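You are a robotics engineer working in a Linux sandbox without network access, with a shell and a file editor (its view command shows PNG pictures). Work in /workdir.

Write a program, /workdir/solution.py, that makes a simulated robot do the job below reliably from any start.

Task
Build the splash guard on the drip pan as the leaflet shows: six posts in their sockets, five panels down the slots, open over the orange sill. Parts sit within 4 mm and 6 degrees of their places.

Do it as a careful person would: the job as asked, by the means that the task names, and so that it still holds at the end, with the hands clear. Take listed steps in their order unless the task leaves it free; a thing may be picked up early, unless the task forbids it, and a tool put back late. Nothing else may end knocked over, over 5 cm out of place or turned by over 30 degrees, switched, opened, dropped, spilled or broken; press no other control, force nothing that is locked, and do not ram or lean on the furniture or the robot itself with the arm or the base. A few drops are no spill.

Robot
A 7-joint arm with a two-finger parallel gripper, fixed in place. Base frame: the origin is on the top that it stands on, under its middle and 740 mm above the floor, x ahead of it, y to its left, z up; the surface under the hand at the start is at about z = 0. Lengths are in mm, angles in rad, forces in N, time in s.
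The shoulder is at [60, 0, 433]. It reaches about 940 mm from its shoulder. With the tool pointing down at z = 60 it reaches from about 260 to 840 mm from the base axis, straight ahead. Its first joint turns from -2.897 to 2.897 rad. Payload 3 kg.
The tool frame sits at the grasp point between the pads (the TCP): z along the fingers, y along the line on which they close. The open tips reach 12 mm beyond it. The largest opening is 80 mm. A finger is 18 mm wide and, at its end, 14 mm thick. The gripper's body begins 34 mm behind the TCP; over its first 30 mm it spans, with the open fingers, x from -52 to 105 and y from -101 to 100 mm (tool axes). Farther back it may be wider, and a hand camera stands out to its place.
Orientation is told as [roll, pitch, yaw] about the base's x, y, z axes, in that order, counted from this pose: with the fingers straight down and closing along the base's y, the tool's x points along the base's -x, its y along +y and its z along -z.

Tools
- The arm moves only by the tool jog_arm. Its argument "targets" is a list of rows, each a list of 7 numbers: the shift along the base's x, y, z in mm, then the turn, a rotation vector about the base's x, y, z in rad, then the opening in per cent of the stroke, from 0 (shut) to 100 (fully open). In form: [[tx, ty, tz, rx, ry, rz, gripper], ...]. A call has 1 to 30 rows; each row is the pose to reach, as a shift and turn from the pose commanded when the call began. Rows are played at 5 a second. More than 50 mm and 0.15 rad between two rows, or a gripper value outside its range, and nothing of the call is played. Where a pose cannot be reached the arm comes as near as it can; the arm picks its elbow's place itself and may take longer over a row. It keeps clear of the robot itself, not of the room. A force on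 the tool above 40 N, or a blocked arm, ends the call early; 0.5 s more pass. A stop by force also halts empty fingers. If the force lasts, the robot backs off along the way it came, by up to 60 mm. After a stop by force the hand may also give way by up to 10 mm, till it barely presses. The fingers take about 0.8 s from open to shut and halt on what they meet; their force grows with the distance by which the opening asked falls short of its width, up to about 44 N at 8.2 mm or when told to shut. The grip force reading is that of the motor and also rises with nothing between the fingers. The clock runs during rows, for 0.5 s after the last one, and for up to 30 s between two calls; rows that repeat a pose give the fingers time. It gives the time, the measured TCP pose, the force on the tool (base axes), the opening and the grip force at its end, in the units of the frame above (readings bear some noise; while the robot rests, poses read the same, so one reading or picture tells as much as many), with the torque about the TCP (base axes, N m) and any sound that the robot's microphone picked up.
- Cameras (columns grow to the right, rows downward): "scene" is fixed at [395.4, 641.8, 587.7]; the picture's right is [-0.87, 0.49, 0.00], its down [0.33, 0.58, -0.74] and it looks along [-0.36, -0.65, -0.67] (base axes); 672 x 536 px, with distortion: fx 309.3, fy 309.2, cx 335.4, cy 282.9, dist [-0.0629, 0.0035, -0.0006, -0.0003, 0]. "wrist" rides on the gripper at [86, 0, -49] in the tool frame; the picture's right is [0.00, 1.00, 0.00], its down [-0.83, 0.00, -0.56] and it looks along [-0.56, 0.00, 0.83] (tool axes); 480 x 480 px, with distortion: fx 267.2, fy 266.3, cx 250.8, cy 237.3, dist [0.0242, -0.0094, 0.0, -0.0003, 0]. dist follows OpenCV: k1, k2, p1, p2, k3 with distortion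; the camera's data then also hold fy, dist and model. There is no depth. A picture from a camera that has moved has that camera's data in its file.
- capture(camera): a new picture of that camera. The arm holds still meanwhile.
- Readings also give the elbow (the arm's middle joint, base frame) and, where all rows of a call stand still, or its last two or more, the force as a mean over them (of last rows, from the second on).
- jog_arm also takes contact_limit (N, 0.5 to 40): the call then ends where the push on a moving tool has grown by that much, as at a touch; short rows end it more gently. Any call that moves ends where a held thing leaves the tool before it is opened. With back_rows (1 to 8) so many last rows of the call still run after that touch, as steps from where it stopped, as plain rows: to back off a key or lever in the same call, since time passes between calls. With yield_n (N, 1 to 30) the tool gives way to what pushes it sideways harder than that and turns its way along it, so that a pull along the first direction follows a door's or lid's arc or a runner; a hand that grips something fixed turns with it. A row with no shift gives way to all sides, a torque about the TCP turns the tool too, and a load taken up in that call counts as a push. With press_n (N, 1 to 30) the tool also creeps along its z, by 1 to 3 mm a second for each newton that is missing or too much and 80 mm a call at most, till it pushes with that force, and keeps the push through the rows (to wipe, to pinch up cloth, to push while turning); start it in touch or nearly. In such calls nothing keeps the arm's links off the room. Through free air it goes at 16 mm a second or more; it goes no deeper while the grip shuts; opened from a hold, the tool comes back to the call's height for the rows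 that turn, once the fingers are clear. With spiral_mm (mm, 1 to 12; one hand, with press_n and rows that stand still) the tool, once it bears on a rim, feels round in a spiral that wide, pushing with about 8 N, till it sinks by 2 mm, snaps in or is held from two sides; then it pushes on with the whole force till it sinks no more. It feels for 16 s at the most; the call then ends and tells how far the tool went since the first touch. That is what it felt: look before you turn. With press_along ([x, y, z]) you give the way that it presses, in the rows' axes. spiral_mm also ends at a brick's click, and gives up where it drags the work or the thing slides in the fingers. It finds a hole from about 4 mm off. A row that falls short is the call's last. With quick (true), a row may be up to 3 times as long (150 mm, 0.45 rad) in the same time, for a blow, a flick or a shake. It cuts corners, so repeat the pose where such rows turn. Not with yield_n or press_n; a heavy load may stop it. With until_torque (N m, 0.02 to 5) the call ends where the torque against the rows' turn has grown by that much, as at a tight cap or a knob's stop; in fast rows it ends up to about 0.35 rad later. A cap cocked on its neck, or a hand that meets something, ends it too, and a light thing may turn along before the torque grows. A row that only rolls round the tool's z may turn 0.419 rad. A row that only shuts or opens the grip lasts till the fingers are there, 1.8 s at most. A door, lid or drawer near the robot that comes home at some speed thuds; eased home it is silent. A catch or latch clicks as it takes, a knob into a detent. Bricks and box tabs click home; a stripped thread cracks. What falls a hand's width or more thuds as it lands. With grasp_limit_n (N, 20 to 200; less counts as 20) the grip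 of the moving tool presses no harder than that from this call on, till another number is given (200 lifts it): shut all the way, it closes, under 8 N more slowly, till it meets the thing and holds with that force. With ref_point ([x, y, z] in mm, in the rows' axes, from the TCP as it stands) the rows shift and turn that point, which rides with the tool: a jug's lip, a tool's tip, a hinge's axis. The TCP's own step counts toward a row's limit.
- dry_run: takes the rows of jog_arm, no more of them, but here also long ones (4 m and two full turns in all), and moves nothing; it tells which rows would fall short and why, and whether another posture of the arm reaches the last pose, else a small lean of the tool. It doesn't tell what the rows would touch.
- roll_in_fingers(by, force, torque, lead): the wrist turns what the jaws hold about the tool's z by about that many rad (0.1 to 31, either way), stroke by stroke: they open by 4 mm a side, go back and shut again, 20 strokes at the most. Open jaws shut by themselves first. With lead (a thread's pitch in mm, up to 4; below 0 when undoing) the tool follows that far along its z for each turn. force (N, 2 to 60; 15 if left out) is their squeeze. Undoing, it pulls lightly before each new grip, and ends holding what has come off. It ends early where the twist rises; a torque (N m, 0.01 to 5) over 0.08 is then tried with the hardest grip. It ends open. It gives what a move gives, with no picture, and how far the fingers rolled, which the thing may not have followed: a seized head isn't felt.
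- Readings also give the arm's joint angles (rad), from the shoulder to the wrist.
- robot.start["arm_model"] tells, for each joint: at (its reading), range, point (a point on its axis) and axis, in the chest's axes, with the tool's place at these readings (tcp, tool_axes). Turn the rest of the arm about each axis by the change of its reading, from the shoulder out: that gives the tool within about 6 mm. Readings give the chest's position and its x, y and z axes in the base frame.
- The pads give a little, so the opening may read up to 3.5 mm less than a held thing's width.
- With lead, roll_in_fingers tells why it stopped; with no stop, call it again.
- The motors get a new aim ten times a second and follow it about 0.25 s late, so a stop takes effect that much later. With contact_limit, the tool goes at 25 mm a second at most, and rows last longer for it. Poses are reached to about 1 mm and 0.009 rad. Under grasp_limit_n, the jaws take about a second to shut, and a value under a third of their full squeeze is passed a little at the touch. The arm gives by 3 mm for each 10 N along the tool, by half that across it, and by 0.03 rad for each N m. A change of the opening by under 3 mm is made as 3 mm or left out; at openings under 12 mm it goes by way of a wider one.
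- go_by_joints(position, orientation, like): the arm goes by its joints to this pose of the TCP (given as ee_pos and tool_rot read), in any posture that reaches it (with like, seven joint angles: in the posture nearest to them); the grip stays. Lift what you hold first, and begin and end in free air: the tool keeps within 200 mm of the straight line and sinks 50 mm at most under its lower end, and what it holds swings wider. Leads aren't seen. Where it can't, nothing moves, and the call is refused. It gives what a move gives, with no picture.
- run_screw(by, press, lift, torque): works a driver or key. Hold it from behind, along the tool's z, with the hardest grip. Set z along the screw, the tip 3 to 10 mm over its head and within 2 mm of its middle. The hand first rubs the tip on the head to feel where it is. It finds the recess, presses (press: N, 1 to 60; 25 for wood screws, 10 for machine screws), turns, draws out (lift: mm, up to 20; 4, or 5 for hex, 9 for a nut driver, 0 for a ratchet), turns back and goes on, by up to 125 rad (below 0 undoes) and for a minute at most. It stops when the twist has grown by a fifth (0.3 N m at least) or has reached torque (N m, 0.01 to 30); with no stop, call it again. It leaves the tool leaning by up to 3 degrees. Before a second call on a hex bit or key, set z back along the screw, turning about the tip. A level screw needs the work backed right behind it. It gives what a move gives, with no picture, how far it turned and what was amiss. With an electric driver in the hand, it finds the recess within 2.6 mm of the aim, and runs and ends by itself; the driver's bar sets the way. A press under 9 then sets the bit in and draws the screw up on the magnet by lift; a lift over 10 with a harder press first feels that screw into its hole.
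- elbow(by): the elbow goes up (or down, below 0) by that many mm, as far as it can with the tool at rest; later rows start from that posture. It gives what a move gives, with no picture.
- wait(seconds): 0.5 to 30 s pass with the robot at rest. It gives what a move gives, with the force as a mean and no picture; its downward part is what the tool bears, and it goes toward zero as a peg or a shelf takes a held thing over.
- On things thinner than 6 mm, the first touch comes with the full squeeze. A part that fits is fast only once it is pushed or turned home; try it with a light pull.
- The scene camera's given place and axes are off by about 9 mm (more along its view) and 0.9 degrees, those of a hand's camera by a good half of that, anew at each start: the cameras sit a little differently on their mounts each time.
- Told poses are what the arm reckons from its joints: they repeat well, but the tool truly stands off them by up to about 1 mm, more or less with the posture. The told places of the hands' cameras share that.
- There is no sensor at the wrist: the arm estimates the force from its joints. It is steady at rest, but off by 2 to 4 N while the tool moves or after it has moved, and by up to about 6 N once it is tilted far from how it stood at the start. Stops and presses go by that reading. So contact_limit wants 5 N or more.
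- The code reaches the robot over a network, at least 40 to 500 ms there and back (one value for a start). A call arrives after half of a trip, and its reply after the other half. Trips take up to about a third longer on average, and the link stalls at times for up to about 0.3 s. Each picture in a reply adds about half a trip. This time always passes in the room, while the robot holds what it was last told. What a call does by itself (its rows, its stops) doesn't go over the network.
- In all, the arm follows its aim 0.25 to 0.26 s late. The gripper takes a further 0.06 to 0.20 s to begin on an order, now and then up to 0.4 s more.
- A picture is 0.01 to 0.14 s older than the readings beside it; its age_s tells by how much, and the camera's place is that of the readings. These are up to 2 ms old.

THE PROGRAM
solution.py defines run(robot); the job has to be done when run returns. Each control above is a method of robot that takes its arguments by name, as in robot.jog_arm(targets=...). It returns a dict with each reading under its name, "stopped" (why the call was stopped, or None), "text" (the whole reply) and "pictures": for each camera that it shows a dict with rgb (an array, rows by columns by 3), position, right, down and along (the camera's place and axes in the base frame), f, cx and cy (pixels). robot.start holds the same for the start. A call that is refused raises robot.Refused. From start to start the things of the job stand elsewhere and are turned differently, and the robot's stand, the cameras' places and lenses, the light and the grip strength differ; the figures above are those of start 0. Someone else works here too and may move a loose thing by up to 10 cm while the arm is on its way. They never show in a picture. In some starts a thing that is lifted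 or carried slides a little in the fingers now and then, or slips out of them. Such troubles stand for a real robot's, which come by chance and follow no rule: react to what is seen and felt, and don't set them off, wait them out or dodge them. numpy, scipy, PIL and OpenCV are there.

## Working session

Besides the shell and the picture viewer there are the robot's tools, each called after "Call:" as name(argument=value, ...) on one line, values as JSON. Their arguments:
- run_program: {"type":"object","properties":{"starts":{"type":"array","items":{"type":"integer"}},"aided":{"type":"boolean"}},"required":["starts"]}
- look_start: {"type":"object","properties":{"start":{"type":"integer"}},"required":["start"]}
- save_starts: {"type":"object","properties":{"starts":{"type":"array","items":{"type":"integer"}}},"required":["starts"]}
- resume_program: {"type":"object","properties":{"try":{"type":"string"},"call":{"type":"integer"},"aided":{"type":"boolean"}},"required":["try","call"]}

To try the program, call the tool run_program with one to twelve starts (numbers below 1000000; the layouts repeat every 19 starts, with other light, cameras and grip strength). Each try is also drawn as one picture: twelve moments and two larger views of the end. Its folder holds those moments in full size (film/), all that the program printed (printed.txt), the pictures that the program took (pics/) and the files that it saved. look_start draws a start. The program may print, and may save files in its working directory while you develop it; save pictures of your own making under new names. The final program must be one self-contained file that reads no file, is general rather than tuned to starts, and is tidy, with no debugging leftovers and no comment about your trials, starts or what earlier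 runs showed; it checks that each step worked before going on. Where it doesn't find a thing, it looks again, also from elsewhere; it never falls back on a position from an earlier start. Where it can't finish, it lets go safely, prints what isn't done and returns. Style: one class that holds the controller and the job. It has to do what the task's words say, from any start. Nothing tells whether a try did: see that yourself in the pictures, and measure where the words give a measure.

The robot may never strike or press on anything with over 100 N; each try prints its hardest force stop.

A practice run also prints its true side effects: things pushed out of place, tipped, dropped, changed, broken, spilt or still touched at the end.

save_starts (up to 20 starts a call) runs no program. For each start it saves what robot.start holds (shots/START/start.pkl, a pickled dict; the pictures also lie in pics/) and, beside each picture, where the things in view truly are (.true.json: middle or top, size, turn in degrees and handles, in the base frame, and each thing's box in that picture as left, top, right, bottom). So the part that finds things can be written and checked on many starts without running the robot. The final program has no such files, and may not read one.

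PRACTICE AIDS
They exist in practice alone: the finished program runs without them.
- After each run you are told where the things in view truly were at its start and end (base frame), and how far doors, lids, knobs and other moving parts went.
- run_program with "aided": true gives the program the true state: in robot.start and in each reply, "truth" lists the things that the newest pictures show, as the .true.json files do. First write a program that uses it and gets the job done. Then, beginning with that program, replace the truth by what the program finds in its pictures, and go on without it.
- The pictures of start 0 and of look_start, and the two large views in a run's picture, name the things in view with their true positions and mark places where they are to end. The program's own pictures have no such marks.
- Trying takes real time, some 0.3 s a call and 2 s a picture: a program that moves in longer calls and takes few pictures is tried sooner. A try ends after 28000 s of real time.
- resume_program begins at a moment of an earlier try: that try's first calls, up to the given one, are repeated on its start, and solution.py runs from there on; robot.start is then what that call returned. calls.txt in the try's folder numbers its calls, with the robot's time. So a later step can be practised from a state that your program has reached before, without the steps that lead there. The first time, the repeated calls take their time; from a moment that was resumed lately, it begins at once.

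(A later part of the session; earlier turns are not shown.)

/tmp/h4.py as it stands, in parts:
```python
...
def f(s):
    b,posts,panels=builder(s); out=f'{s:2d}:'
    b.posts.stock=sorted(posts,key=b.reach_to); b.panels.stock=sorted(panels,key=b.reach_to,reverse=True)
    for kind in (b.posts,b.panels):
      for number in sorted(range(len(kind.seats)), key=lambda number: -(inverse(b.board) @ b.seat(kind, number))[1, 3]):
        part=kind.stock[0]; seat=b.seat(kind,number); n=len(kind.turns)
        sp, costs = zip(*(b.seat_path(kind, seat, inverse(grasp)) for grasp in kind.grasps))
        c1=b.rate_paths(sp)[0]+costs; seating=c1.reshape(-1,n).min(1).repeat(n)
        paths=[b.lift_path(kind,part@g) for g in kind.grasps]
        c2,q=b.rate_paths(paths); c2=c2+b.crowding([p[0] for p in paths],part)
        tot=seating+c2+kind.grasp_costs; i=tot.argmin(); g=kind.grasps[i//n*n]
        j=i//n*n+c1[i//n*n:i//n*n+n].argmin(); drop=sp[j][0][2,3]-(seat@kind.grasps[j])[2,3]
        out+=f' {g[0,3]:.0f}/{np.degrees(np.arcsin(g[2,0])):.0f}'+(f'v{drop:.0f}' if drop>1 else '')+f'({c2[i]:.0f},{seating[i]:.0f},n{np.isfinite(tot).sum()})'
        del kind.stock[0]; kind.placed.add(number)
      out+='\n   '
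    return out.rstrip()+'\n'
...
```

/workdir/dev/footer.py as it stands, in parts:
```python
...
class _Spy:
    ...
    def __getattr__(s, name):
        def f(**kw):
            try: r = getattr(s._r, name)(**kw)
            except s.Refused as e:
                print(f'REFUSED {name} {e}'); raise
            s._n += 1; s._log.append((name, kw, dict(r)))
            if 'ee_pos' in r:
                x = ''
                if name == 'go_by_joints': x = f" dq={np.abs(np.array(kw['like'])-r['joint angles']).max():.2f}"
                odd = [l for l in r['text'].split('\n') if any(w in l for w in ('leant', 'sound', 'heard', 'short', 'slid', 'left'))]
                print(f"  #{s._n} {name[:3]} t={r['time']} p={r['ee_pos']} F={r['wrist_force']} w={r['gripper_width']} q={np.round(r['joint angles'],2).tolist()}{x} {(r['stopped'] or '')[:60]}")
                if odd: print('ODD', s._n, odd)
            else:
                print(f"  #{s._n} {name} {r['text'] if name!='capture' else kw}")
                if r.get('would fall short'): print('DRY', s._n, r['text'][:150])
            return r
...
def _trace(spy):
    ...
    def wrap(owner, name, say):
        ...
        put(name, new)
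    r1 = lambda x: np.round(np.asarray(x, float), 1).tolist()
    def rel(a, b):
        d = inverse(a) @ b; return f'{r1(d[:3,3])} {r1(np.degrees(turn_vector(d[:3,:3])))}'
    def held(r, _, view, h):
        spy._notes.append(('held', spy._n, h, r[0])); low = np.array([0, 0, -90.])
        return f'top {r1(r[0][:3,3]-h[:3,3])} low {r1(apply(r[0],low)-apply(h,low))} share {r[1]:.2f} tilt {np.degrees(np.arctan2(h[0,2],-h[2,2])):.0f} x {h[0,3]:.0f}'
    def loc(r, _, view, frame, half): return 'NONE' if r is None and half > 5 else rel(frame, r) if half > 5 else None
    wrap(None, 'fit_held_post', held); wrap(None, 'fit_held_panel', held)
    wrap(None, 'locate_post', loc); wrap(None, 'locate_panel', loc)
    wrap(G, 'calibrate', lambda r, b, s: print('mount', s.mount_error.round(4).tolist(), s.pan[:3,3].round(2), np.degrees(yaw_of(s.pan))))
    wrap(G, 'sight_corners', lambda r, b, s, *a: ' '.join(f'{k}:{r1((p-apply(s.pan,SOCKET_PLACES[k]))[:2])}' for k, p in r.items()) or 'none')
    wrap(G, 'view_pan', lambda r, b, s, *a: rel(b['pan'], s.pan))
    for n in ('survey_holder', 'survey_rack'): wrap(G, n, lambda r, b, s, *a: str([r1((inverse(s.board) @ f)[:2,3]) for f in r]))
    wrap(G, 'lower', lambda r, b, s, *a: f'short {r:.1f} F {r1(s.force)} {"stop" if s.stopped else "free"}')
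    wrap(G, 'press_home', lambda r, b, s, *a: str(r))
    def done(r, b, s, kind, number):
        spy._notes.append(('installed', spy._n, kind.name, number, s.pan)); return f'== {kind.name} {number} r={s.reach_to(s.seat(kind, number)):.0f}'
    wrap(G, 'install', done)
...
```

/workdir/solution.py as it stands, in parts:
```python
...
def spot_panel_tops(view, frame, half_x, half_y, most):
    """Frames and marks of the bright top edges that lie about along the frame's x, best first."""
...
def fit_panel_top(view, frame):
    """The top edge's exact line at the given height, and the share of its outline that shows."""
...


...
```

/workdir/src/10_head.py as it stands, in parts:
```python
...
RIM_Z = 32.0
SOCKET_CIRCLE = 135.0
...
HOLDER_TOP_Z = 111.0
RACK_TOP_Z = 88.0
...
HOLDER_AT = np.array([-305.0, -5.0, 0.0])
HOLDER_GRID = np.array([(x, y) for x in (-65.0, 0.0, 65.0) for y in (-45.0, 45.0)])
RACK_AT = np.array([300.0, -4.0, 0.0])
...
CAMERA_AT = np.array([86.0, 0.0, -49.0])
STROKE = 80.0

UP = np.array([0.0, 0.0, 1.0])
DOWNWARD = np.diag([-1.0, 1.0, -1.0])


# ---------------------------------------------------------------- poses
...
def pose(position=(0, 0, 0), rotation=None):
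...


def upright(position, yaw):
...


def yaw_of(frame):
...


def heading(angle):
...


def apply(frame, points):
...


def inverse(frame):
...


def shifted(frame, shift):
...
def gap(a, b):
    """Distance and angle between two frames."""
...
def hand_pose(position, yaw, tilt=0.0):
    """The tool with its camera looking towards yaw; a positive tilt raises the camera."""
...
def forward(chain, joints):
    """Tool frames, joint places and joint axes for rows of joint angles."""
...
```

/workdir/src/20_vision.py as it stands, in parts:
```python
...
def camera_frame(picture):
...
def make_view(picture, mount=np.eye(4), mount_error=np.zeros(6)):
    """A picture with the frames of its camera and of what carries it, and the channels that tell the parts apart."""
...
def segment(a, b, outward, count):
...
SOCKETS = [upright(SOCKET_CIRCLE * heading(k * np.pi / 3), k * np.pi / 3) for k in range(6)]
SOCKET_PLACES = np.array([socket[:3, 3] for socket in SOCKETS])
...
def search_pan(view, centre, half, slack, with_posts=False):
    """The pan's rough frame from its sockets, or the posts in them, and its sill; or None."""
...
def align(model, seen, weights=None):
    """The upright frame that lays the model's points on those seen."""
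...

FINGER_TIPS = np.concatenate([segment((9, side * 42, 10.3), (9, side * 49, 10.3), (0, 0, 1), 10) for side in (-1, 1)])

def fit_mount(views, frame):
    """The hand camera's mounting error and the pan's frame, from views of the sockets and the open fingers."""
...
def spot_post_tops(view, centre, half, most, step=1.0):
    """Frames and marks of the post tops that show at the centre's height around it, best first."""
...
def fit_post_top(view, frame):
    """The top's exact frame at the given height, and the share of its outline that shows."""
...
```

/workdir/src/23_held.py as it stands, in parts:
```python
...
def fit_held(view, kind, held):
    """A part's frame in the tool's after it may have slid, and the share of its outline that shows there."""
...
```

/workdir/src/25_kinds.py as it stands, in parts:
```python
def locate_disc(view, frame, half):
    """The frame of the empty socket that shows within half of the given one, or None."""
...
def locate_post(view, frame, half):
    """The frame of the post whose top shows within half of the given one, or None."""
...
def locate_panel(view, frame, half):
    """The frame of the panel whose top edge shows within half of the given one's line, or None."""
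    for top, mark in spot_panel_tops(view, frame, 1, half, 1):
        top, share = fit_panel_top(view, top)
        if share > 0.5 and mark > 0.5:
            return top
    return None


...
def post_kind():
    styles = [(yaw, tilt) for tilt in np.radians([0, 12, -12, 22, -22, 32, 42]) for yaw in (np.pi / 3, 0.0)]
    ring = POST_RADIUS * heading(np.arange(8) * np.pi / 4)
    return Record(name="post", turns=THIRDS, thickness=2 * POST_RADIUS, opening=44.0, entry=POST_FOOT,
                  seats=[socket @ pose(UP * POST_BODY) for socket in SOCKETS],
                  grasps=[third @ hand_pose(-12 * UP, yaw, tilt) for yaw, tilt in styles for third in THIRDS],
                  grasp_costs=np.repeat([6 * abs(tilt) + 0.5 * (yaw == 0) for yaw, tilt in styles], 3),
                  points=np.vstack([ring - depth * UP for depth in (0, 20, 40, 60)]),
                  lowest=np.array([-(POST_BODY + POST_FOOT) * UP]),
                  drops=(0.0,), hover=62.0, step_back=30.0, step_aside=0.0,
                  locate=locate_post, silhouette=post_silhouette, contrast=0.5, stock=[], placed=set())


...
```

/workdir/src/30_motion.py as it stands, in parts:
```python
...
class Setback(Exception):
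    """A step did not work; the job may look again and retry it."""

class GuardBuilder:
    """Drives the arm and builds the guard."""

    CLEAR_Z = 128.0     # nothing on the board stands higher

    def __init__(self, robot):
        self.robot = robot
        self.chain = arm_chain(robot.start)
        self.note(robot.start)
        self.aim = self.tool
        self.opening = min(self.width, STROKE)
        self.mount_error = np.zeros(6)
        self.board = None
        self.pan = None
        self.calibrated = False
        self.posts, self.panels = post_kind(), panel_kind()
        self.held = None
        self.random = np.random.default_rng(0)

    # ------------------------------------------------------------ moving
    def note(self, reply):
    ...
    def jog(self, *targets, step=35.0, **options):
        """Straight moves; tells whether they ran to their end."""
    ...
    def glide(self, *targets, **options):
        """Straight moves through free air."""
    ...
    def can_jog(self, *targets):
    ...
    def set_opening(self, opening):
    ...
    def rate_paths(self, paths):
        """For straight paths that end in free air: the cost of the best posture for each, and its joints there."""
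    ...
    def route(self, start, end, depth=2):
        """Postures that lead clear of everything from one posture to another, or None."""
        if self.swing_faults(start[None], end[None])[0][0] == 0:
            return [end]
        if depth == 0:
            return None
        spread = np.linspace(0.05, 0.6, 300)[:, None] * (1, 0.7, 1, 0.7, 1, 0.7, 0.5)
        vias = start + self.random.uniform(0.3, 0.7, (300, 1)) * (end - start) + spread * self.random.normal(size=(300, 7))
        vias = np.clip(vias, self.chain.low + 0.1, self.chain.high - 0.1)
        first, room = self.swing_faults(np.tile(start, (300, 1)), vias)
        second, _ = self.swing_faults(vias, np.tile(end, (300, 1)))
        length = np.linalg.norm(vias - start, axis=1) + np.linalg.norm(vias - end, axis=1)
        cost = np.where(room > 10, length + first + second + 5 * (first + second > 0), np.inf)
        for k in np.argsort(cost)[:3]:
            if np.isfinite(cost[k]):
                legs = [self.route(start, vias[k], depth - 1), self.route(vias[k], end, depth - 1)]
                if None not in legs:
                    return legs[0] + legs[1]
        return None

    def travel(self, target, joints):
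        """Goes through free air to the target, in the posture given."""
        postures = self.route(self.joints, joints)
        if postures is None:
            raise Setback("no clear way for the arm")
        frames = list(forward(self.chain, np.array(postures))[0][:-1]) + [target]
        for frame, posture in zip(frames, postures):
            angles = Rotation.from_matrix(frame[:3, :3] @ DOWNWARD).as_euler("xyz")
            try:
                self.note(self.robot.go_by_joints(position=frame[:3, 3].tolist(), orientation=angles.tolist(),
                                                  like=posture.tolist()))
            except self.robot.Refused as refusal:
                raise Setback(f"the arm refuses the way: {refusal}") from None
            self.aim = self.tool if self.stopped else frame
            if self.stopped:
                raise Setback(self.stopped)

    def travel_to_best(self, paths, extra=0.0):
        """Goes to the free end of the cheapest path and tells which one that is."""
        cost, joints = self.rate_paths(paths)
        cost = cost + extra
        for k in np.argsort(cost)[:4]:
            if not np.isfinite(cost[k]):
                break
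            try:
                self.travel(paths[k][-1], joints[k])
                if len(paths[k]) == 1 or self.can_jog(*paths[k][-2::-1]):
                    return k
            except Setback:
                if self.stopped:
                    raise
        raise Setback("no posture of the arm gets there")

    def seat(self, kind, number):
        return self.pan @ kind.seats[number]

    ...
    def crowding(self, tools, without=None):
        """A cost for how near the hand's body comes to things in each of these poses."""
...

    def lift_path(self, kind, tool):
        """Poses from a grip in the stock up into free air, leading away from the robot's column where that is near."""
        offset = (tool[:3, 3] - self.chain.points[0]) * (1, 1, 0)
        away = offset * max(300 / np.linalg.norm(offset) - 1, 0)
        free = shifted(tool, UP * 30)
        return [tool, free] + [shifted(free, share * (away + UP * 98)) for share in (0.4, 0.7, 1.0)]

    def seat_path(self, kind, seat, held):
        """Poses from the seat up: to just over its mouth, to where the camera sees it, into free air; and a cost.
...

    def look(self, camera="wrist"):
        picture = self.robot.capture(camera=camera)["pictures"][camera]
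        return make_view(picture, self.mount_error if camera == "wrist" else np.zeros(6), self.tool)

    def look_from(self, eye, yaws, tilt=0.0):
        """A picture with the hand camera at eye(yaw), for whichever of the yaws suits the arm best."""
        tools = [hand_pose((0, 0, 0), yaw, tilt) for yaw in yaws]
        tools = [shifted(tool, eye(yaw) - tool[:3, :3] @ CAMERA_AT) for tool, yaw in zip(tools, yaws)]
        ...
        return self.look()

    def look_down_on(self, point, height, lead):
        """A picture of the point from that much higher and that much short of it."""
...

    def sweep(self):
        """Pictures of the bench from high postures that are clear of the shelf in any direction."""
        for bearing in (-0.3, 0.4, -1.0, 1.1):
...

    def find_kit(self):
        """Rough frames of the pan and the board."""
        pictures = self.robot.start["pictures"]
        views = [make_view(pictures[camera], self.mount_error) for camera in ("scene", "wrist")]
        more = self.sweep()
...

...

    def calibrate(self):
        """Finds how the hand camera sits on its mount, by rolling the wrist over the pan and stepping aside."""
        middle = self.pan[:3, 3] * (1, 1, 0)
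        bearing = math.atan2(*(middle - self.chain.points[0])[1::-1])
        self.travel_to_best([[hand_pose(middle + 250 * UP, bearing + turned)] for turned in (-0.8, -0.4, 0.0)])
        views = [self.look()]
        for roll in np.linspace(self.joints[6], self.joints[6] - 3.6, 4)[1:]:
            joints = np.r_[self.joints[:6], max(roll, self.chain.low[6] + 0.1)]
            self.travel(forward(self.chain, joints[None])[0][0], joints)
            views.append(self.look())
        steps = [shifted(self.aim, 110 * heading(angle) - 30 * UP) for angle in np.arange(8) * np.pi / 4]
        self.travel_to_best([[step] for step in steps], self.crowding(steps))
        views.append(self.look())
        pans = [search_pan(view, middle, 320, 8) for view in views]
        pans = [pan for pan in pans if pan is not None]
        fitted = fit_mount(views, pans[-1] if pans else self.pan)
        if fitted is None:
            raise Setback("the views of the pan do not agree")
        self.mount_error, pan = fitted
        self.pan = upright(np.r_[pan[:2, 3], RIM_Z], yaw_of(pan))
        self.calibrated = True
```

```bash
cd /workdir && python3 - <<'EOF'
s=open('src/30_motion.py').read()
s=s.replace('''        self.aim = self.tool
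        self.opening = min(self.width, STROKE)
        self.mount_error''','''        self.aim = self.tool
        self.opening = min(self.width, STROKE)
        self.mount = inverse(self.tool) @ camera_frame(robot.start["pictures"]["wrist"])
        self.mount_error''')
s=s.replace('''        self.held = None
        self.random''','''        self.held = None
        self.setbacks = 0
        self.random''')
s=s.replace('''        vias = np.clip(vias, self.chain.low + 0.1, self.chain.high - 0.1)
''','''        vias = np.clip(vias, self.chain.low + 0.15, self.chain.high - 0.15)
        lean = 1 + forward(self.chain, vias)[0][:, 2, 2]
''').replace('''np.linalg.norm(vias - end, axis=1)
''','''np.linalg.norm(vias - end, axis=1) + 3 * lean
''')
a=s.index('    def travel(self'); b=s.index('    def travel_to_best')
s=s[:a]+'''    def tool_at(self, joints):
        return forward(self.chain, joints[None])[0][0]

    def swing(self, target, joints, splits=2):
        """One move by the joints, made in halves if the arm refuses it whole; tells whether it got there."""
        angles = Rotation.from_matrix(target[:3, :3] @ DOWNWARD).as_euler("xyz")
        try:
            self.note(self.robot.go_by_joints(position=target[:3, 3].tolist(), orientation=angles.tolist(),
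                                              like=joints.tolist()))
        except self.robot.Refused:
            halfway = (self.joints + joints) / 2
            return (splits > 0 and self.swing(self.tool_at(halfway), halfway, splits - 1)
                    and self.swing(target, joints, splits - 1))
        self.aim = self.tool if self.stopped else target
        if self.stopped:
            raise Setback(self.stopped)
        return True

    def travel(self, target, joints):
        """Goes through free air to the target, in the posture given; tells whether it got there."""
        for _ in range(3):
            postures = self.route(self.joints, joints)
            if postures and all(self.swing(self.tool_at(via), via) for via in postures[:-1]):
                return self.swing(target, joints)
        return False

'''+s[b:]
a=s.index('        for k in np.argsort(cost)[:4]:'); b=s.index('    def seat(self')
s=s[:a]+'''        for k in np.argsort(cost)[:5]:
            if (np.isfinite(cost[k]) and self.travel(paths[k][-1], joints[k])
                    and (len(paths[k]) == 1 or self.can_jog(*paths[k][-2::-1]))):
                return k
        raise OutOfReach("no posture of the arm gets there")

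'''+s[b:]
s=s.replace('''class GuardBuilder:''','''class OutOfReach(Setback):
    """The arm has no way to where a step needs it."""


class GuardBuilder:''')
a=s.index('    def look(self'); b=s.index('    def look_from')
s=s[:a]+'''    def look(self):
        view = make_view(self.robot.capture(camera="wrist")["pictures"]["wrist"], self.mount, self.mount_error)
        self.tool = view.tool
        return view

    def look_at_scene(self):
        return make_view(self.robot.capture(camera="scene")["pictures"]["scene"])

'''+s[b:]
a=s.index('    def look_down_on'); b=s.index('    def sweep')
s=s[:a]+'''    def views_of(self, point, height, lead, yaws=np.arange(12) * np.pi / 6):
        """Up to three pictures of the point from that much higher and that much short of it, from different sides."""
        for _ in range(3):
            if len(yaws):
                view = self.look_from(lambda yaw: point + height * UP - lead * heading(yaw), yaws)
                yaws = yaws[heading(yaws) @ view.tool[:3, 0] > -0.6]
                yield view

'''+s[b:]
s=s.replace('''views = [make_view(pictures[camera], self.mount_error) for camera in ("scene", "wrist")]''','''views = [make_view(pictures[camera]) for camera in ("scene", "wrist")]''')
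a=s.index('    def calibrate')
s=s[:a]+'''    def calibrate(self):
        """Finds how the hand camera sits on its mount, by rolling the wrist over the pan."""
        middle = self.pan[:3, 3] * (1, 1, 0)
        bearing = math.atan2(*(middle - self.chain.points[0])[1::-1])
        self.opening = STROKE
        self.travel_to_best([[hand_pose(middle + 250 * UP, bearing + turned)] for turned in (-0.8, -0.4, 0.0)])
        views = [self.look()]
        for roll in np.linspace(self.joints[6], max(self.joints[6] - 3.6, self.chain.low[6] + 0.1), 4)[1:]:
            joints = np.r_[self.joints[:6], roll]
            self.travel(self.tool_at(joints), joints)
            views.append(self.look())
        pans = [pan for pan in (search_pan(view, middle, 320, 8) for view in views) if pan is not None]
        fitted = fit_mount(views, pans[-1] if pans else self.pan)
        if fitted is None:
            raise Setback("the views of the pan do not agree")
        self.mount_error, pan = fitted
        self.pan = upright(np.r_[pan[:2, 3], RIM_Z], yaw_of(pan))
        self.calibrated = True

'''
s=s.replace("        self.opening = STROKE\n        self.travel_to_best([[hand_pose(middle","        if self.width < STROKE - 1:\n            self.set_opening(STROKE)\n        self.travel_to_best([[hand_pose(middle")
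open('src/30_motion.py','w').write(s)

s=open('src/25_kinds.py').read()
s=s.replace('''        if share > 0.5 and mark > 0.5:
            return top
''','''        if share > 0.5 and mark > 0.5:
            return shifted(top, top[:3, 0] * ((frame[:3, 3] - top[:3, 3]) @ top[:3, 0]))
''')
s=s.replace("6 * abs(tilt) + 0.5 * (yaw == 0)","6 * abs(tilt) + 2 * (tilt < 0) + 0.5 * (yaw == 0)")
open('src/25_kinds.py','w').write(s)
EOF
cat > src/40_job.py <<'EOF'
    def sight_corners(self, view, half):
        """Where the view shows the pan's corners, each by its empty socket or by the top of its post."""
        corners = {}
        for number, socket in enumerate(SOCKETS):
            if number in self.posts.placed:
                frame = locate_post(view, self.seat(self.posts, number), half)
            else:
                frame = locate_disc(view, self.pan @ socket, half)
            if frame is not None:
                corners[number] = np.r_[frame[:2, 3], RIM_Z]
        return corners

    def track_pan(self, view, seat):
        """Brings the pan's frame up to date, trusting most the corners next to the seat."""
        corners = self.sight_corners(view, 8)
        places = apply(self.pan, SOCKET_PLACES)
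        distances = np.linalg.norm((places - seat[:3, 3])[:, :2], axis=1)
        if not any(distances[number] < SOCKET_CIRCLE * 0.6 for number in corners):
            raise Setback("the pan is not where it was")
        weights = [math.exp(-distance / 50) if number in corners else 1e-4 for number, distance in enumerate(distances)]
        self.pan = align(SOCKET_PLACES, np.array([corners.get(number, place) for number, place in enumerate(places)]), weights)

    def find_pan(self):
        """Finds the pan anew, wherever it has been moved, and returns a picture of all of it."""
        for _ in range(3):
            for view in self.views_of(self.pan[:3, 3], 340, 130):
                pan = search_pan(view, self.pan[:3, 3], 300, 6, with_posts=True)
                if pan is not None:
                    moved_by, self.pan = gap(pan, self.pan)[0], pan
                    if moved_by < 40:
                        return view
                    break
            else:
                pan = search_pan(self.look_at_scene(), self.pan[:3, 3], 400, 10)
                self.pan = self.pan if pan is None else pan
        raise Setback("the pan is not to be seen")

    def survey_holder(self):
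        """The posts that stand in the holder, nearest first."""
        centre = apply(self.board, HOLDER_AT + UP * HOLDER_TOP_Z)
        for view in self.views_of(centre, 220, 90):
            tops = [fit_post_top(view, top) for top, _ in spot_post_tops(view, centre, 150, 10)]
            sockets = apply(self.pan, SOCKET_PLACES)
            tops = [top for top, share in tops
                    if share > 0.5 and np.linalg.norm((sockets - top[:3, 3])[:, :2], axis=1).min() > 25]
            if len(tops) == len(HOLDER_GRID):
                seen, holes = np.array([top[:3, 3] * (1, 1, 0) for top in tops]), np.c_[HOLDER_GRID, np.zeros(6)] + HOLDER_AT
                expected = apply(self.board, holes)
                expected += seen.mean(0) - expected.mean(0)
                self.board = align(holes[np.linalg.norm(expected - seen[:, None], axis=2).argmin(1)], seen)
            if tops:
                return sorted(tops, key=self.reach_to)
        return []

    def survey_rack(self):
        """The panels that stand in the rack, farthest first."""
        rack = self.board @ pose(RACK_AT + UP * RACK_TOP_Z)
        for view in self.views_of(rack[:3, 3], 230, 110, yaw_of(rack) + np.array([-1, 1]) * np.pi / 2):
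            tops = [fit_panel_top(view, top) for top, mark in spot_panel_tops(view, rack, 40, 140, 7) if mark > 0.5]
            tops = [top for top, share in tops if share > 0.5]
            if tops:
                return sorted(tops, key=self.reach_to, reverse=True)
        return []

    def reach_to(self, frame):
        return np.linalg.norm((frame[:3, 3] - self.chain.points[0])[:2])

    # ------------------------------------------------------------ handling a part

    def fetch(self, kind, seat):
        """Takes a part from the stock, with a grip that also suits the seat."""
        if not kind.stock:
            kind.stock = self.survey_holder() if kind is self.posts else self.survey_rack()
        if not kind.stock:
            raise Setback(f"no {kind.name} is left in the stock")
        part = kind.stock[0]
        paths, costs = zip(*(self.seat_path(kind, seat, inverse(grasp)) for grasp in kind.grasps))
        seating = (self.rate_paths(paths)[0] + costs).reshape(-1, len(kind.turns)).min(1).repeat(len(kind.turns))
        paths = [self.lift_path(part @ grasp) for grasp in kind.grasps]
        choice = self.travel_to_best(paths, seating + kind.grasp_costs + self.crowding([path[0] for path in paths], part))
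        self.opening = kind.opening
        self.glide(paths[choice][2 if kind is self.posts else -1])
        part = kind.locate(self.look(), part, 8)
        if part is None:
            raise Setback(f"the {kind.name} is not where it was")
        path = self.lift_path(part @ kind.grasps[choice])
        self.glide(path[1])
        self.glide(path[0], step=5, contact_limit=12)
        self.set_opening(0)
        del kind.stock[0]
        self.held = Record(kind=kind, frame=inverse(self.tool) @ part, home=part)
        self.check_grip()
        self.glide(path[1], path[-1])
        self.sight_held(self.look())

    def check_grip(self):
        if abs(self.width - self.held.kind.thickness) > 2:
            raise Setback(f"the {self.held.kind.name} is not in the fingers")

    def sight_held(self, view):
        """Finds how the part sits in the fingers now, and tells by what angle it has turned there."""
        self.check_grip()
        before = self.held.frame
        frame, share = fit_held(view, self.held.kind, before)
        if share > 0.55:
            self.held.frame = frame
        return gap(before, self.held.frame)[1]

    def lower(self, height, limit=8):
        """Lowers the tool to that height, or till something stops it; tells how far above the height it ends."""
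        for _ in range(3):
            before = self.tool[2, 3]
            self.jog(shifted(self.aim, UP * (height - self.aim[2, 3])), step=4, contact_limit=limit)
            if self.tool[2, 3] < height + 5 or self.tool[2, 3] > before - 1.5:
                break
        return self.tool[2, 3] - height

    def insert(self, kind, number, turned, dither):
        """Sights the seat and lowers the held part into it. Tells how proud it stands, or None if it stays out."""
        for _ in range(3):
            self.glide(self.seat_path(kind, self.seat(kind, number) @ turned, self.held.frame)[0][2])
            view = self.look()
            swivel = self.sight_held(view)
            self.track_pan(view, self.seat(kind, number))
            if swivel < 0.04:
                break
        seat = shifted(self.seat(kind, number) @ turned, dither)
        (bottom, mouth, _, _), _ = self.seat_path(kind, seat, self.held.frame)
        self.glide(shifted(mouth, UP * 8), mouth)
        short = self.lower(bottom[2, 3] - OVERSHOOT) - OVERSHOOT
        self.check_grip()
        if short < 9:
            return self.tool[2, 3] - (seat @ inverse(self.held.frame))[2, 3]
        self.glide(shifted(mouth, UP * 8), step=15)
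        return None

    def install(self, kind, number):
        """Puts the held part into its seat and makes sure that it sits there."""
        plans = [self.seat_path(kind, self.seat(kind, number) @ turned, self.held.frame) for turned in kind.turns]
        turned = kind.turns[self.travel_to_best(*zip(*plans))]
        for reach in (0.0, 0.0, 1.5, 2.0):
            proud = self.insert(kind, number, turned, reach * heading(self.random.uniform(0, 2 * np.pi)))
            if proud is not None:
                break
        else:
            raise Setback(f"the {kind.name} does not enter its seat")
        (_, mouth, hover, _), _ = self.seat_path(kind, self.seat(kind, number) @ turned, self.held.frame)
        self.set_opening(kind.opening - 4)
        self.held = None
        kind.placed.add(number)
        self.glide(shifted(self.aim, UP * max(32, mouth[2, 3] - self.aim[2, 3])))
        if proud > SEATED:
            self.press_home(kind, number)
        self.glide(hover)
        view = self.look()
        self.track_pan(view, self.seat(kind, number))
        if kind.locate(view, self.seat(kind, number), 4) is None:
            raise Setback(f"the {kind.name} is not seen in its seat")

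    def press_home(self, kind, number):
        """Pushes the part under the hand down with the shut fingers; tells how proud it still stands."""
        start = self.aim
        tips = apply(start, [(x, 0, FINGER_TIP) for x in (-9, 9)])[:, 2].min()
        height = start[2, 3] - (tips - self.seat(kind, number)[2, 3])
        self.set_opening(0)
        proud = self.lower(height - OVERSHOOT, 12) - OVERSHOOT
        self.glide(start)
        return proud

    def put_back(self):
        """Returns the held part to where it was taken from."""
        paths = [self.lift_path(self.held.home @ turned @ inverse(self.held.frame)) for turned in self.held.kind.turns]
        path = paths[self.travel_to_best(paths, self.crowding([path[0] for path in paths]))]
        self.glide(path[1])
        if self.lower(path[0][2, 3] - OVERSHOOT) > 10:
            raise Setback(f"the {self.held.kind.name} does not go back")
        self.set_opening(self.held.kind.opening - 4)
        self.held = None
        self.glide(path[1], path[-1])

    # ------------------------------------------------------------ the job

    def inspect(self):
        """Looks which seats are filled."""
        view = self.find_pan()
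        for kind in (self.posts, self.panels):
            for number in list(kind.placed):
                seat = self.seat(kind, number)
                if kind.locate(view, seat, 5) is None and not any(
                        kind.locate(close, seat, 5) is not None for close in self.views_of(seat[:3, 3], 190, 70)):
                    kind.placed.remove(number)

    def regain_footing(self):
        """After a setback: gets the hand into free air and looks again at what may have changed."""
        if self.held and abs(self.width - self.held.kind.thickness) > 2:
            self.held = None
        if not self.held and self.width > 2:
            self.opening = max(self.width, 30)
        self.jog(shifted(self.aim, UP * max(0, 215 - self.aim[2, 3])))
        self.posts.stock, self.panels.stock = [], []
        if self.calibrated:
            self.inspect()

    def missing(self):
        return [(kind, number) for kind in (self.posts, self.panels) for number in range(len(kind.seats))
                if number not in kind.placed]

    def work(self):
        if not self.calibrated:
            self.find_kit()
            self.calibrate()
        while self.missing():
            kind = self.missing()[0][0]
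            number = max((number for other, number in self.missing() if other is kind),
                         key=lambda number: (inverse(self.board) @ self.seat(kind, number))[1, 3])
            if self.held and self.held.kind is not kind:
                self.put_back()
            if not self.held:
                self.fetch(kind, self.seat(kind, number))
            try:
                self.install(kind, number)
            except OutOfReach:
                self.put_back()
                raise
        self.inspect()
        if self.missing():
            raise Setback("a part is not in its seat")

    def build(self):
        for attempt in range(6):
            try:
                if attempt:
                    self.regain_footing()
                return self.work()
            except Setback as setback:
                print("Setback:", setback)


def run(robot):
    GuardBuilder(robot).build()
EOF
python3 - <<'EOF'
s=open('/workdir/src/30_motion.py').read().replace("def lift_path(self, kind, tool)","def lift_path(self, tool)"); open('/workdir/src/30_motion.py','w').write(s)
s=open('/workdir/src/10_head.py').read().replace("STROKE = 80.0\n","STROKE = 80.0\nFINGER_TIP = 10.3\n\nOVERSHOOT = 2.5     # a part is aimed this far below its seat\nSEATED = 2.5        # and counts as home if it stands no prouder than this\n"); open('/workdir/src/10_head.py','w').write(s)
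s=open('/workdir/src/20_vision.py').read().replace("segment((9, side * 42, 10.3), (9, side * 49, 10.3), (0, 0, 1), 10) for side in (-1, 1)])","segment((9, side * 42, FINGER_TIP), (9, side * 49, FINGER_TIP), (0, 0, 1), 10)\n                              for side in (-1, 1)])"); open('/workdir/src/20_vision.py','w').write(s)
s=open('/workdir/dev/footer.py').read()
s=s.replace("def held(r, _, view, h):","def held(r, _, view, kind, h):").replace("wrap(None, 'fit_held_post', held); wrap(None, 'fit_held_panel', held)","wrap(None, 'fit_held', held)")
s=s.replace("wrap(G, 'view_pan',","wrap(G, 'find_pan',").replace("print(f'REFUSED {name} {e}'); raise","print(f'  #REFUSED {name} {np.round(kw.get(\"like\",[]),2)} {e}'); raise")
s=s.replace("    wrap(G, 'press_home', lambda r, b, s, *a: str(r))","    wrap(G, 'press_home', lambda r, b, s, *a: f'{r:.1f}'); wrap(G, 'insert', lambda r, b, s, *a: 'OUT' if r is None else f'proud {r:.1f}'); wrap(G, 'put_back', lambda *a: 'done'); wrap(G, 'inspect', lambda r, b, s: f'{s.posts.placed} {s.panels.placed}')")
s=s.replace("    wrap(G, 'lower', lambda r, b, s, *a: f'short {r:.1f} F {r1(s.force)} {\"stop\" if s.stopped else \"free\"}')\n","")
open('/workdir/dev/footer.py','w').write(s)
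s=open('/tmp/h4.py').read().replace("b.lift_path(kind,part@g)","b.lift_path(part@g)"); open('/workdir/dev/h4.py','w').write(s)
EOF
sh dev/build.sh; python3 -m pyflakes solution.py 2>&1 | head
```

```text
python3.13: No module named pyflakes
```

Call:
run_program(starts=[2,14,6], aided=true)

```text
start 2: the program ran to its end; ended at 187 s after 124 calls; force stops 0; side effects: none; picture: runs/012_start2/film.png
truly, at the start (base frame, mm): hexagonal drip pan middle [361.0, -56.0, 27.0], turned -59.0 degrees; slotted corner post middle [614.0, 239.0, 60.0], turned -135.0 degrees; slotted corner post middle [568.0, 193.0, 60.0], turned -110.0 degrees; slotted corner post middle [522.0, 147.0, 60.0], turned -85.0 degrees; slotted corner post middle [677.0, 175.0, 60.0], turned -60.0 degrees; slotted corner post middle [631.0, 129.0, 60.0], turned -35.0 degrees; slotted corner post middle [585.0, 83.0, 60.0], turned -10.0 degrees; guard panel middle [105.0, -199.0, 48.0], turned -135.0 degrees; guard panel middle [139.0, -233.0, 48.0], turned -135.0 degrees; guard panel middle [172.0, -267.0, 48.0], turned -135.0 degrees; guard panel middle [206.0, -301.0, 48.0], turned -135.0 degrees; guard panel middle [240.0, -335.0, 48.0], turned -135.0 degrees; splash guard leaflet middle [577.0, -247.0, 133.0], turned -135.0 degrees; splash guard kit board middle [387.0, -58.0, 14.0], turned -135.0 degrees
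truly, at the end (base frame, mm): hexagonal drip pan middle [361.0, -56.0, 27.0], turned -59.0 degrees; slotted corner post middle [226.0, -59.0, 66.0], turned 61.0 degrees; slotted corner post middle [296.0, -174.0, 66.0], turned 121.0 degrees; slotted corner post middle [431.0, -171.0, 66.0], turned -178.0 degrees; slotted corner post middle [677.0, 175.0, 60.0], turned -60.0 degrees; slotted corner post middle [426.0, 62.0, 66.0], turned -59.0 degrees; slotted corner post middle [496.0, -53.0, 66.0], turned 1.0 degrees; guard panel middle [105.0, -199.0, 48.0], turned -135.0 degrees; guard panel middle [139.0, -233.0, 48.0], turned -135.0 degrees; guard panel middle [240.0, -335.0, 48.0], turned -135.0 degrees; splash guard kit board middle [387.0, -58.0, 14.0], turned -135.0 degrees

start 14: the program ran to its end; ended at 391 s after 221 calls; force stops 0; side effects: guard panel4 is still touched; picture: runs/012_start14/film.png
truly, at the start (base frame, mm): hexagonal drip pan middle [384.0, 73.0, 27.0], turned -54.0 degrees; slotted corner post middle [685.0, 310.0, 60.0], turned -135.0 degrees; slotted corner post middle [639.0, 264.0, 60.0], turned -110.0 degrees; slotted corner post middle [593.0, 218.0, 60.0], turned -85.0 degrees; slotted corner post middle [748.0, 246.0, 60.0], turned -60.0 degrees; slotted corner post middle [702.0, 200.0, 60.0], turned -35.0 degrees; slotted corner post middle [656.0, 154.0, 60.0], turned -10.0 degrees; guard panel middle [175.0, -129.0, 48.0], turned -135.0 degrees; guard panel middle [209.0, -163.0, 48.0], turned -135.0 degrees; guard panel middle [243.0, -197.0, 48.0], turned -135.0 degrees; guard panel middle [277.0, -231.0, 48.0], turned -135.0 degrees; guard panel middle [311.0, -265.0, 48.0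], turned -135.0 degrees; splash guard leaflet middle [647.0, -177.0, 133.0], turned -135.0 degrees; splash guard kit board middle [458.0, 13.0, 14.0], turned -135.0 degrees
truly, at the end (base frame, mm): hexagonal drip pan middle [384.0, 73.0, 27.0], turned -55.0 degrees; slotted corner post middle [249.0, 59.0, 66.0], turned 65.0 degrees; slotted corner post middle [327.0, -50.0, 66.0], turned 125.0 degrees; slotted corner post middle [462.0, -37.0, 66.0], turned -174.0 degrees; slotted corner post middle [305.0, 183.0, 66.0], turned -115.0 degrees; slotted corner post middle [440.0, 195.0, 66.0], turned -54.0 degrees; slotted corner post middle [518.0, 86.0, 66.0], turned 6.0 degrees; guard panel middle [175.0, -129.0, 48.0], turned -135.0 degrees; guard panel middle [209.0, -163.0, 48.0], turned -135.0 degrees; guard panel middle [243.0, -197.0, 48.0], turned -135.0 degrees; guard panel middle [277.0, -231.0, 48.0], turned -135.0 degrees; guard panel middle [429.0, 73.0, 292.0], turned 0.0 degrees; splash guard kit board middle [458.0, 13.0, 14.0], turned -135.0 degrees; splash guard leaflet middle [647.0, -177.0, 133.0], turned -135.0 degrees

start 6: the program ran to its end; ended at 262 s after 172 calls; force stops 0; side effects: none; picture: runs/012_start6/film.png
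truly, at the start (base frame, mm): hexagonal drip pan middle [444.0, 59.0, 27.0], turned 46.0 degrees; slotted corner post middle [720.0, 345.0, 60.0], turned -135.0 degrees; slotted corner post middle [674.0, 299.0, 60.0], turned -110.0 degrees; slotted corner post middle [628.0, 253.0, 60.0], turned -85.0 degrees; slotted corner post middle [783.0, 281.0, 60.0], turned -60.0 degrees; slotted corner post middle [738.0, 235.0, 60.0], turned -35.0 degrees; slotted corner post middle [692.0, 189.0, 60.0], turned -10.0 degrees; guard panel middle [211.0, -93.0, 48.0], turned -135.0 degrees; guard panel middle [245.0, -127.0, 48.0], turned -135.0 degrees; guard panel middle [279.0, -161.0, 48.0], turned -135.0 degrees; guard panel middle [312.0, -195.0, 48.0], turned -135.0 degrees; guard panel middle [346.0, -229.0, 48.0], turned -135.0 degrees; splash guard kit board middle [494.0, 48.0, 14.0], turned -135.0 degrees; splash guard leaflet middle [683.0, -141.0, 133.0], turned -135.0 degrees
truly, at the end (base frame, mm): hexagonal drip pan middle [445.0, 60.0, 27.0], turned 46.0 degrees; slotted corner post middle [539.0, 157.0, 66.0], turned -74.0 degrees; slotted corner post middle [351.0, -37.0, 66.0], turned 106.0 degrees; slotted corner post middle [482.0, -70.0, 66.0], turned 166.0 degrees; slotted corner post middle [314.0, 93.0, 66.0], turned 166.0 degrees; slotted corner post middle [615.0, 94.0, 20.0], turned -117.0 degrees; slotted corner post middle [576.0, 27.0, 66.0], turned -134.0 degrees; guard panel middle [211.0, -93.0, 48.0], turned -135.0 degrees; guard panel middle [245.0, -127.0, 48.0], turned -135.0 degrees; guard panel middle [279.0, -161.0, 48.0], turned -135.0 degrees; guard panel middle [313.0, -195.0, 48.0], turned -135.0 degrees; guard panel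 middle [346.0, -229.0, 48.0], turned -135.0 degrees; rumpled yellow t-shirt middle [841.0, 478.0, 36.0], its own corners (two of the hem, then the upper outer ends) [[898.0, 534.0, 2.0], [854.0, 475.0, 2.0], [743.0, 510.0, 1.0], [939.0, 458.0, 1.0]], the middle of its top edge [774.0, 429.0, 5.0], 19% lying open; splash guard kit board middle [494.0, 48.0, 14.0], turned -135.0 degrees; splash guard leaflet middle [683.0, -141.0, 133.0], turned -135.0 degrees
```

```bash
cd /workdir && for s in 2 14 6; do echo "=== $s"; grep -v -e '^  #' -e '^\s*$' runs/012_start$s/printed.txt | cut -c1-170 | tail -42; done
```

```text
=== 2
locate_post@84 [2.3, -1.5, 0.0] [-0.0, -0.0, 0.5]
sight_corners@84 2:[2.3, -1.4] 3:[1.2, -1.1]
insert@86 proud 1.1
locate_post@90 NONE
locate_post@90 NONE
locate_post@90 [0.2, -0.6, 0.0] [-0.0, -0.0, 0.3]
locate_post@90 [0.1, 0.2, 0.0] [-0.0, -0.0, 0.2]
sight_corners@90 2:[0.2, -0.6] 3:[-0.2, 0.2]
install@90 == post 3 r=371
locate_post@94 [1.2, -1.5, 0.0] [0.0, -0.0, -0.5]
fit_held@99 top [2.0, 0.0, -1.9] low [1.8, 0.3, -2.0] share 0.96 tilt 42 x 8
fit_held@106 top [0.3, -0.0, -0.3] low [0.2, -0.2, -0.3] share 0.93 tilt 42 x 10
locate_post@106 NONE
locate_post@106 NONE
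locate_post@106 NONE
locate_post@106 NONE
sight_corners@106 4:[-1.4, -0.3] 5:[-1.4, -0.2]
insert@108 proud 1.6
locate_post@112 NONE
locate_post@112 NONE
locate_post@112 NONE
locate_post@112 NONE
locate_post@112 [-0.2, -0.0, 0.0] [0.0, 0.0, -0.0]
sight_corners@112 4:[0.2, -0.0] 5:[0.2, 0.0]
install@112 == post 5 r=176
ODD 113 ['the forearm leant on something, up to 62 N']
Setback: the arm was blocked (forearm on something outside); the commanded pose is now the measured one
ODD 115 ['the forearm leant on something, up to 26 N']
Setback: the arm was blocked (forearm on something outside); the commanded pose is now the measured one
ODD 116 ['the forearm leant on something, up to 30 N']
ODD 117 ['the forearm leant on something, up to 28 N']
Setback: the arm was blocked (forearm on something outside); the commanded pose is now the measured one
ODD 118 ['the forearm leant on something, up to 9 N']
ODD 119 ['the forearm leant on something, up to 41 N']
Setback: the arm was blocked (forearm on something outside); the commanded pose is now the measured one
ODD 120 ['the forearm leant on something, up to 16 N']
ODD 121 ['the forearm leant on something, up to 34 N']
Setback: the arm was blocked (forearm on something outside); the commanded pose is now the measured one
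ODD 122 ['the forearm leant on something, up to 10 N']
ODD 123 ['the forearm leant on something, up to 28 N']
Setback: the arm was blocked (forearm on something outside); the commanded pose is now the measured one
cpu 13
=== 14
fit_held@117 top [1.2, -0.4, -0.6] low [0.7, -0.4, -0.8] share 0.94 tilt 22 x 4
fit_held@121 top [-0.2, -0.0, 0.1] low [-0.2, -0.0, 0.2] share 0.94 tilt 22 x 5
locate_post@121 NONE
locate_post@121 NONE
locate_post@121 NONE
locate_post@121 [0.2, 0.2, 0.0] [-0.0, -0.0, 0.8]
locate_post@121 NONE
sight_corners@121 3:[-0.1, 0.3] 4:[-0.5, 0.2]
insert@123 proud 0.8
locate_post@127 NONE
locate_post@127 NONE
locate_post@127 NONE
locate_post@127 [-0.2, -0.2, 0.0] [-0.0, -0.0, 0.6]
locate_post@127 [0.2, 0.4, -0.0] [0.0, 0.0, 0.8]
locate_post@127 NONE
sight_corners@127 3:[0.1, -0.3] 4:[-0.5, -0.0]
install@127 == post 4 r=305
survey_rack@130 [[299.8, 93.9], [300.5, 45.9], [300.5, -2.2], [300.5, -50.2], [301.2, -98.5]]
locate_panel@139 [-0.0, 0.1, 0.0] [-0.0, -0.0, 0.3]
fit_held@144 top [-0.5, -0.3, 0.7] low [-0.1, 0.1, 0.7] share 0.99 tilt -0 x 0
put_back@150 done
Setback: no posture of the arm gets there
find_pan@155 [-2.5, 0.8, 0.0] [0.0, 0.0, 0.2]
inspect@155 {0, 1, 2, 3, 4, 5} set()
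survey_rack@158 [[300.5, 93.8], [300.5, 45.9], [300.5, -2.2], [300.5, -50.1], [301.2, -98.4]]
locate_panel@164 [-0.0, 0.4, 0.0] [-0.0, -0.0, 0.3]
fit_held@169 top [-1.1, -0.4, 0.0] low [-1.0, -0.1, 0.0] share 0.97 tilt -0 x 0
put_back@176 done
Setback: no posture of the arm gets there
find_pan@181 [-0.1, 0.2, 0.0] [0.0, 0.0, -0.0]
inspect@181 {0, 1, 2, 3, 4, 5} set()
survey_rack@184 [[301.3, 94.1], [300.5, 46.0], [300.5, -2.1], [300.5, -50.0], [300.5, -98.3]]
locate_panel@189 [-0.0, 0.4, 0.0] [-0.0, -0.0, 0.3]
fit_held@194 top [-0.8, 0.2, 0.2] low [-0.5, 0.2, 0.2] share 1.00 tilt -0 x -0
Setback: the panel does not go back
find_pan@205 [-0.1, -0.5, 0.0] [0.0, 0.0, -0.1]
Setback: no posture of the arm gets there
find_pan@208 [-0.0, 0.2, 0.0] [0.0, 0.0, 0.2]
Setback: no posture of the arm gets there
find_pan@211 [0.2, -0.3, 0.0] [0.0, 0.0, -0.1]
Setback: no posture of the arm gets there
cpu 26
=== 6
locate_post@108 [-0.5, -2.0, -0.0] [0.0, 0.0, -0.2]
locate_post@108 NONE
locate_post@108 NONE
sight_corners@108 0:[-1.0, -1.8] 1:[-0.5, -1.8]
insert@110 proud 0.6
locate_post@114 [0.1, 0.3, -0.0] [-0.0, 0.0, -0.4]
locate_post@114 [0.0, -0.0, 0.0] [-0.0, -0.0, -0.0]
locate_post@114 NONE
locate_post@114 NONE
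sight_corners@114 0:[0.1, 0.2] 1:[0.0, -0.0]
install@114 == post 1 r=503
locate_post@118 [-0.3, -0.7, 0.0] [0.0, -0.0, 0.1]
fit_held@123 top [1.1, 0.4, -0.4] low [0.7, 0.4, -0.6] share 0.95 tilt 22 x 5
fit_held@127 top [-0.1, -0.0, 0.1] low [-0.0, -0.3, 0.1] share 0.83 tilt 22 x 6
locate_post@127 NONE
locate_post@127 NONE
locate_post@127 [-0.8, -1.0, 0.0] [0.0, -0.0, -0.4]
locate_post@127 NONE
sight_corners@127 2:[0.9, 1.4] 3:[0.2, 1.3] 4:[-0.1, 1.3]
insert@129 proud 0.9
locate_post@133 NONE
locate_post@133 NONE
locate_post@133 [-0.2, -0.3, 0.0] [0.0, 0.0, 0.4]
locate_post@133 [-0.1, 0.1, 0.0] [0.0, -0.0, -0.3]
locate_post@133 NONE
sight_corners@133 2:[0.7, 0.5] 3:[0.3, 0.2] 4:[0.1, 0.1]
install@133 == post 3 r=270
survey_holder@139 []
Setback: no post is left in the stock
find_pan@143 [0.1, 1.6, 0.0] [0.0, 0.0, 0.1]
inspect@143 {0, 1, 3, 4, 5} set()
survey_holder@150 []
Setback: no post is left in the stock
find_pan@154 [0.3, -0.3, 0.0] [0.0, 0.0, -0.0]
inspect@154 {0, 1, 3, 4, 5} set()
survey_holder@161 []
Setback: no post is left in the stock
find_pan@165 [-0.2, -0.1, 0.0] [0.0, 0.0, 0.1]
inspect@165 {0, 1, 3, 4, 5} set()
survey_holder@172 []
Setback: no post is left in the stock
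cpu 20
```

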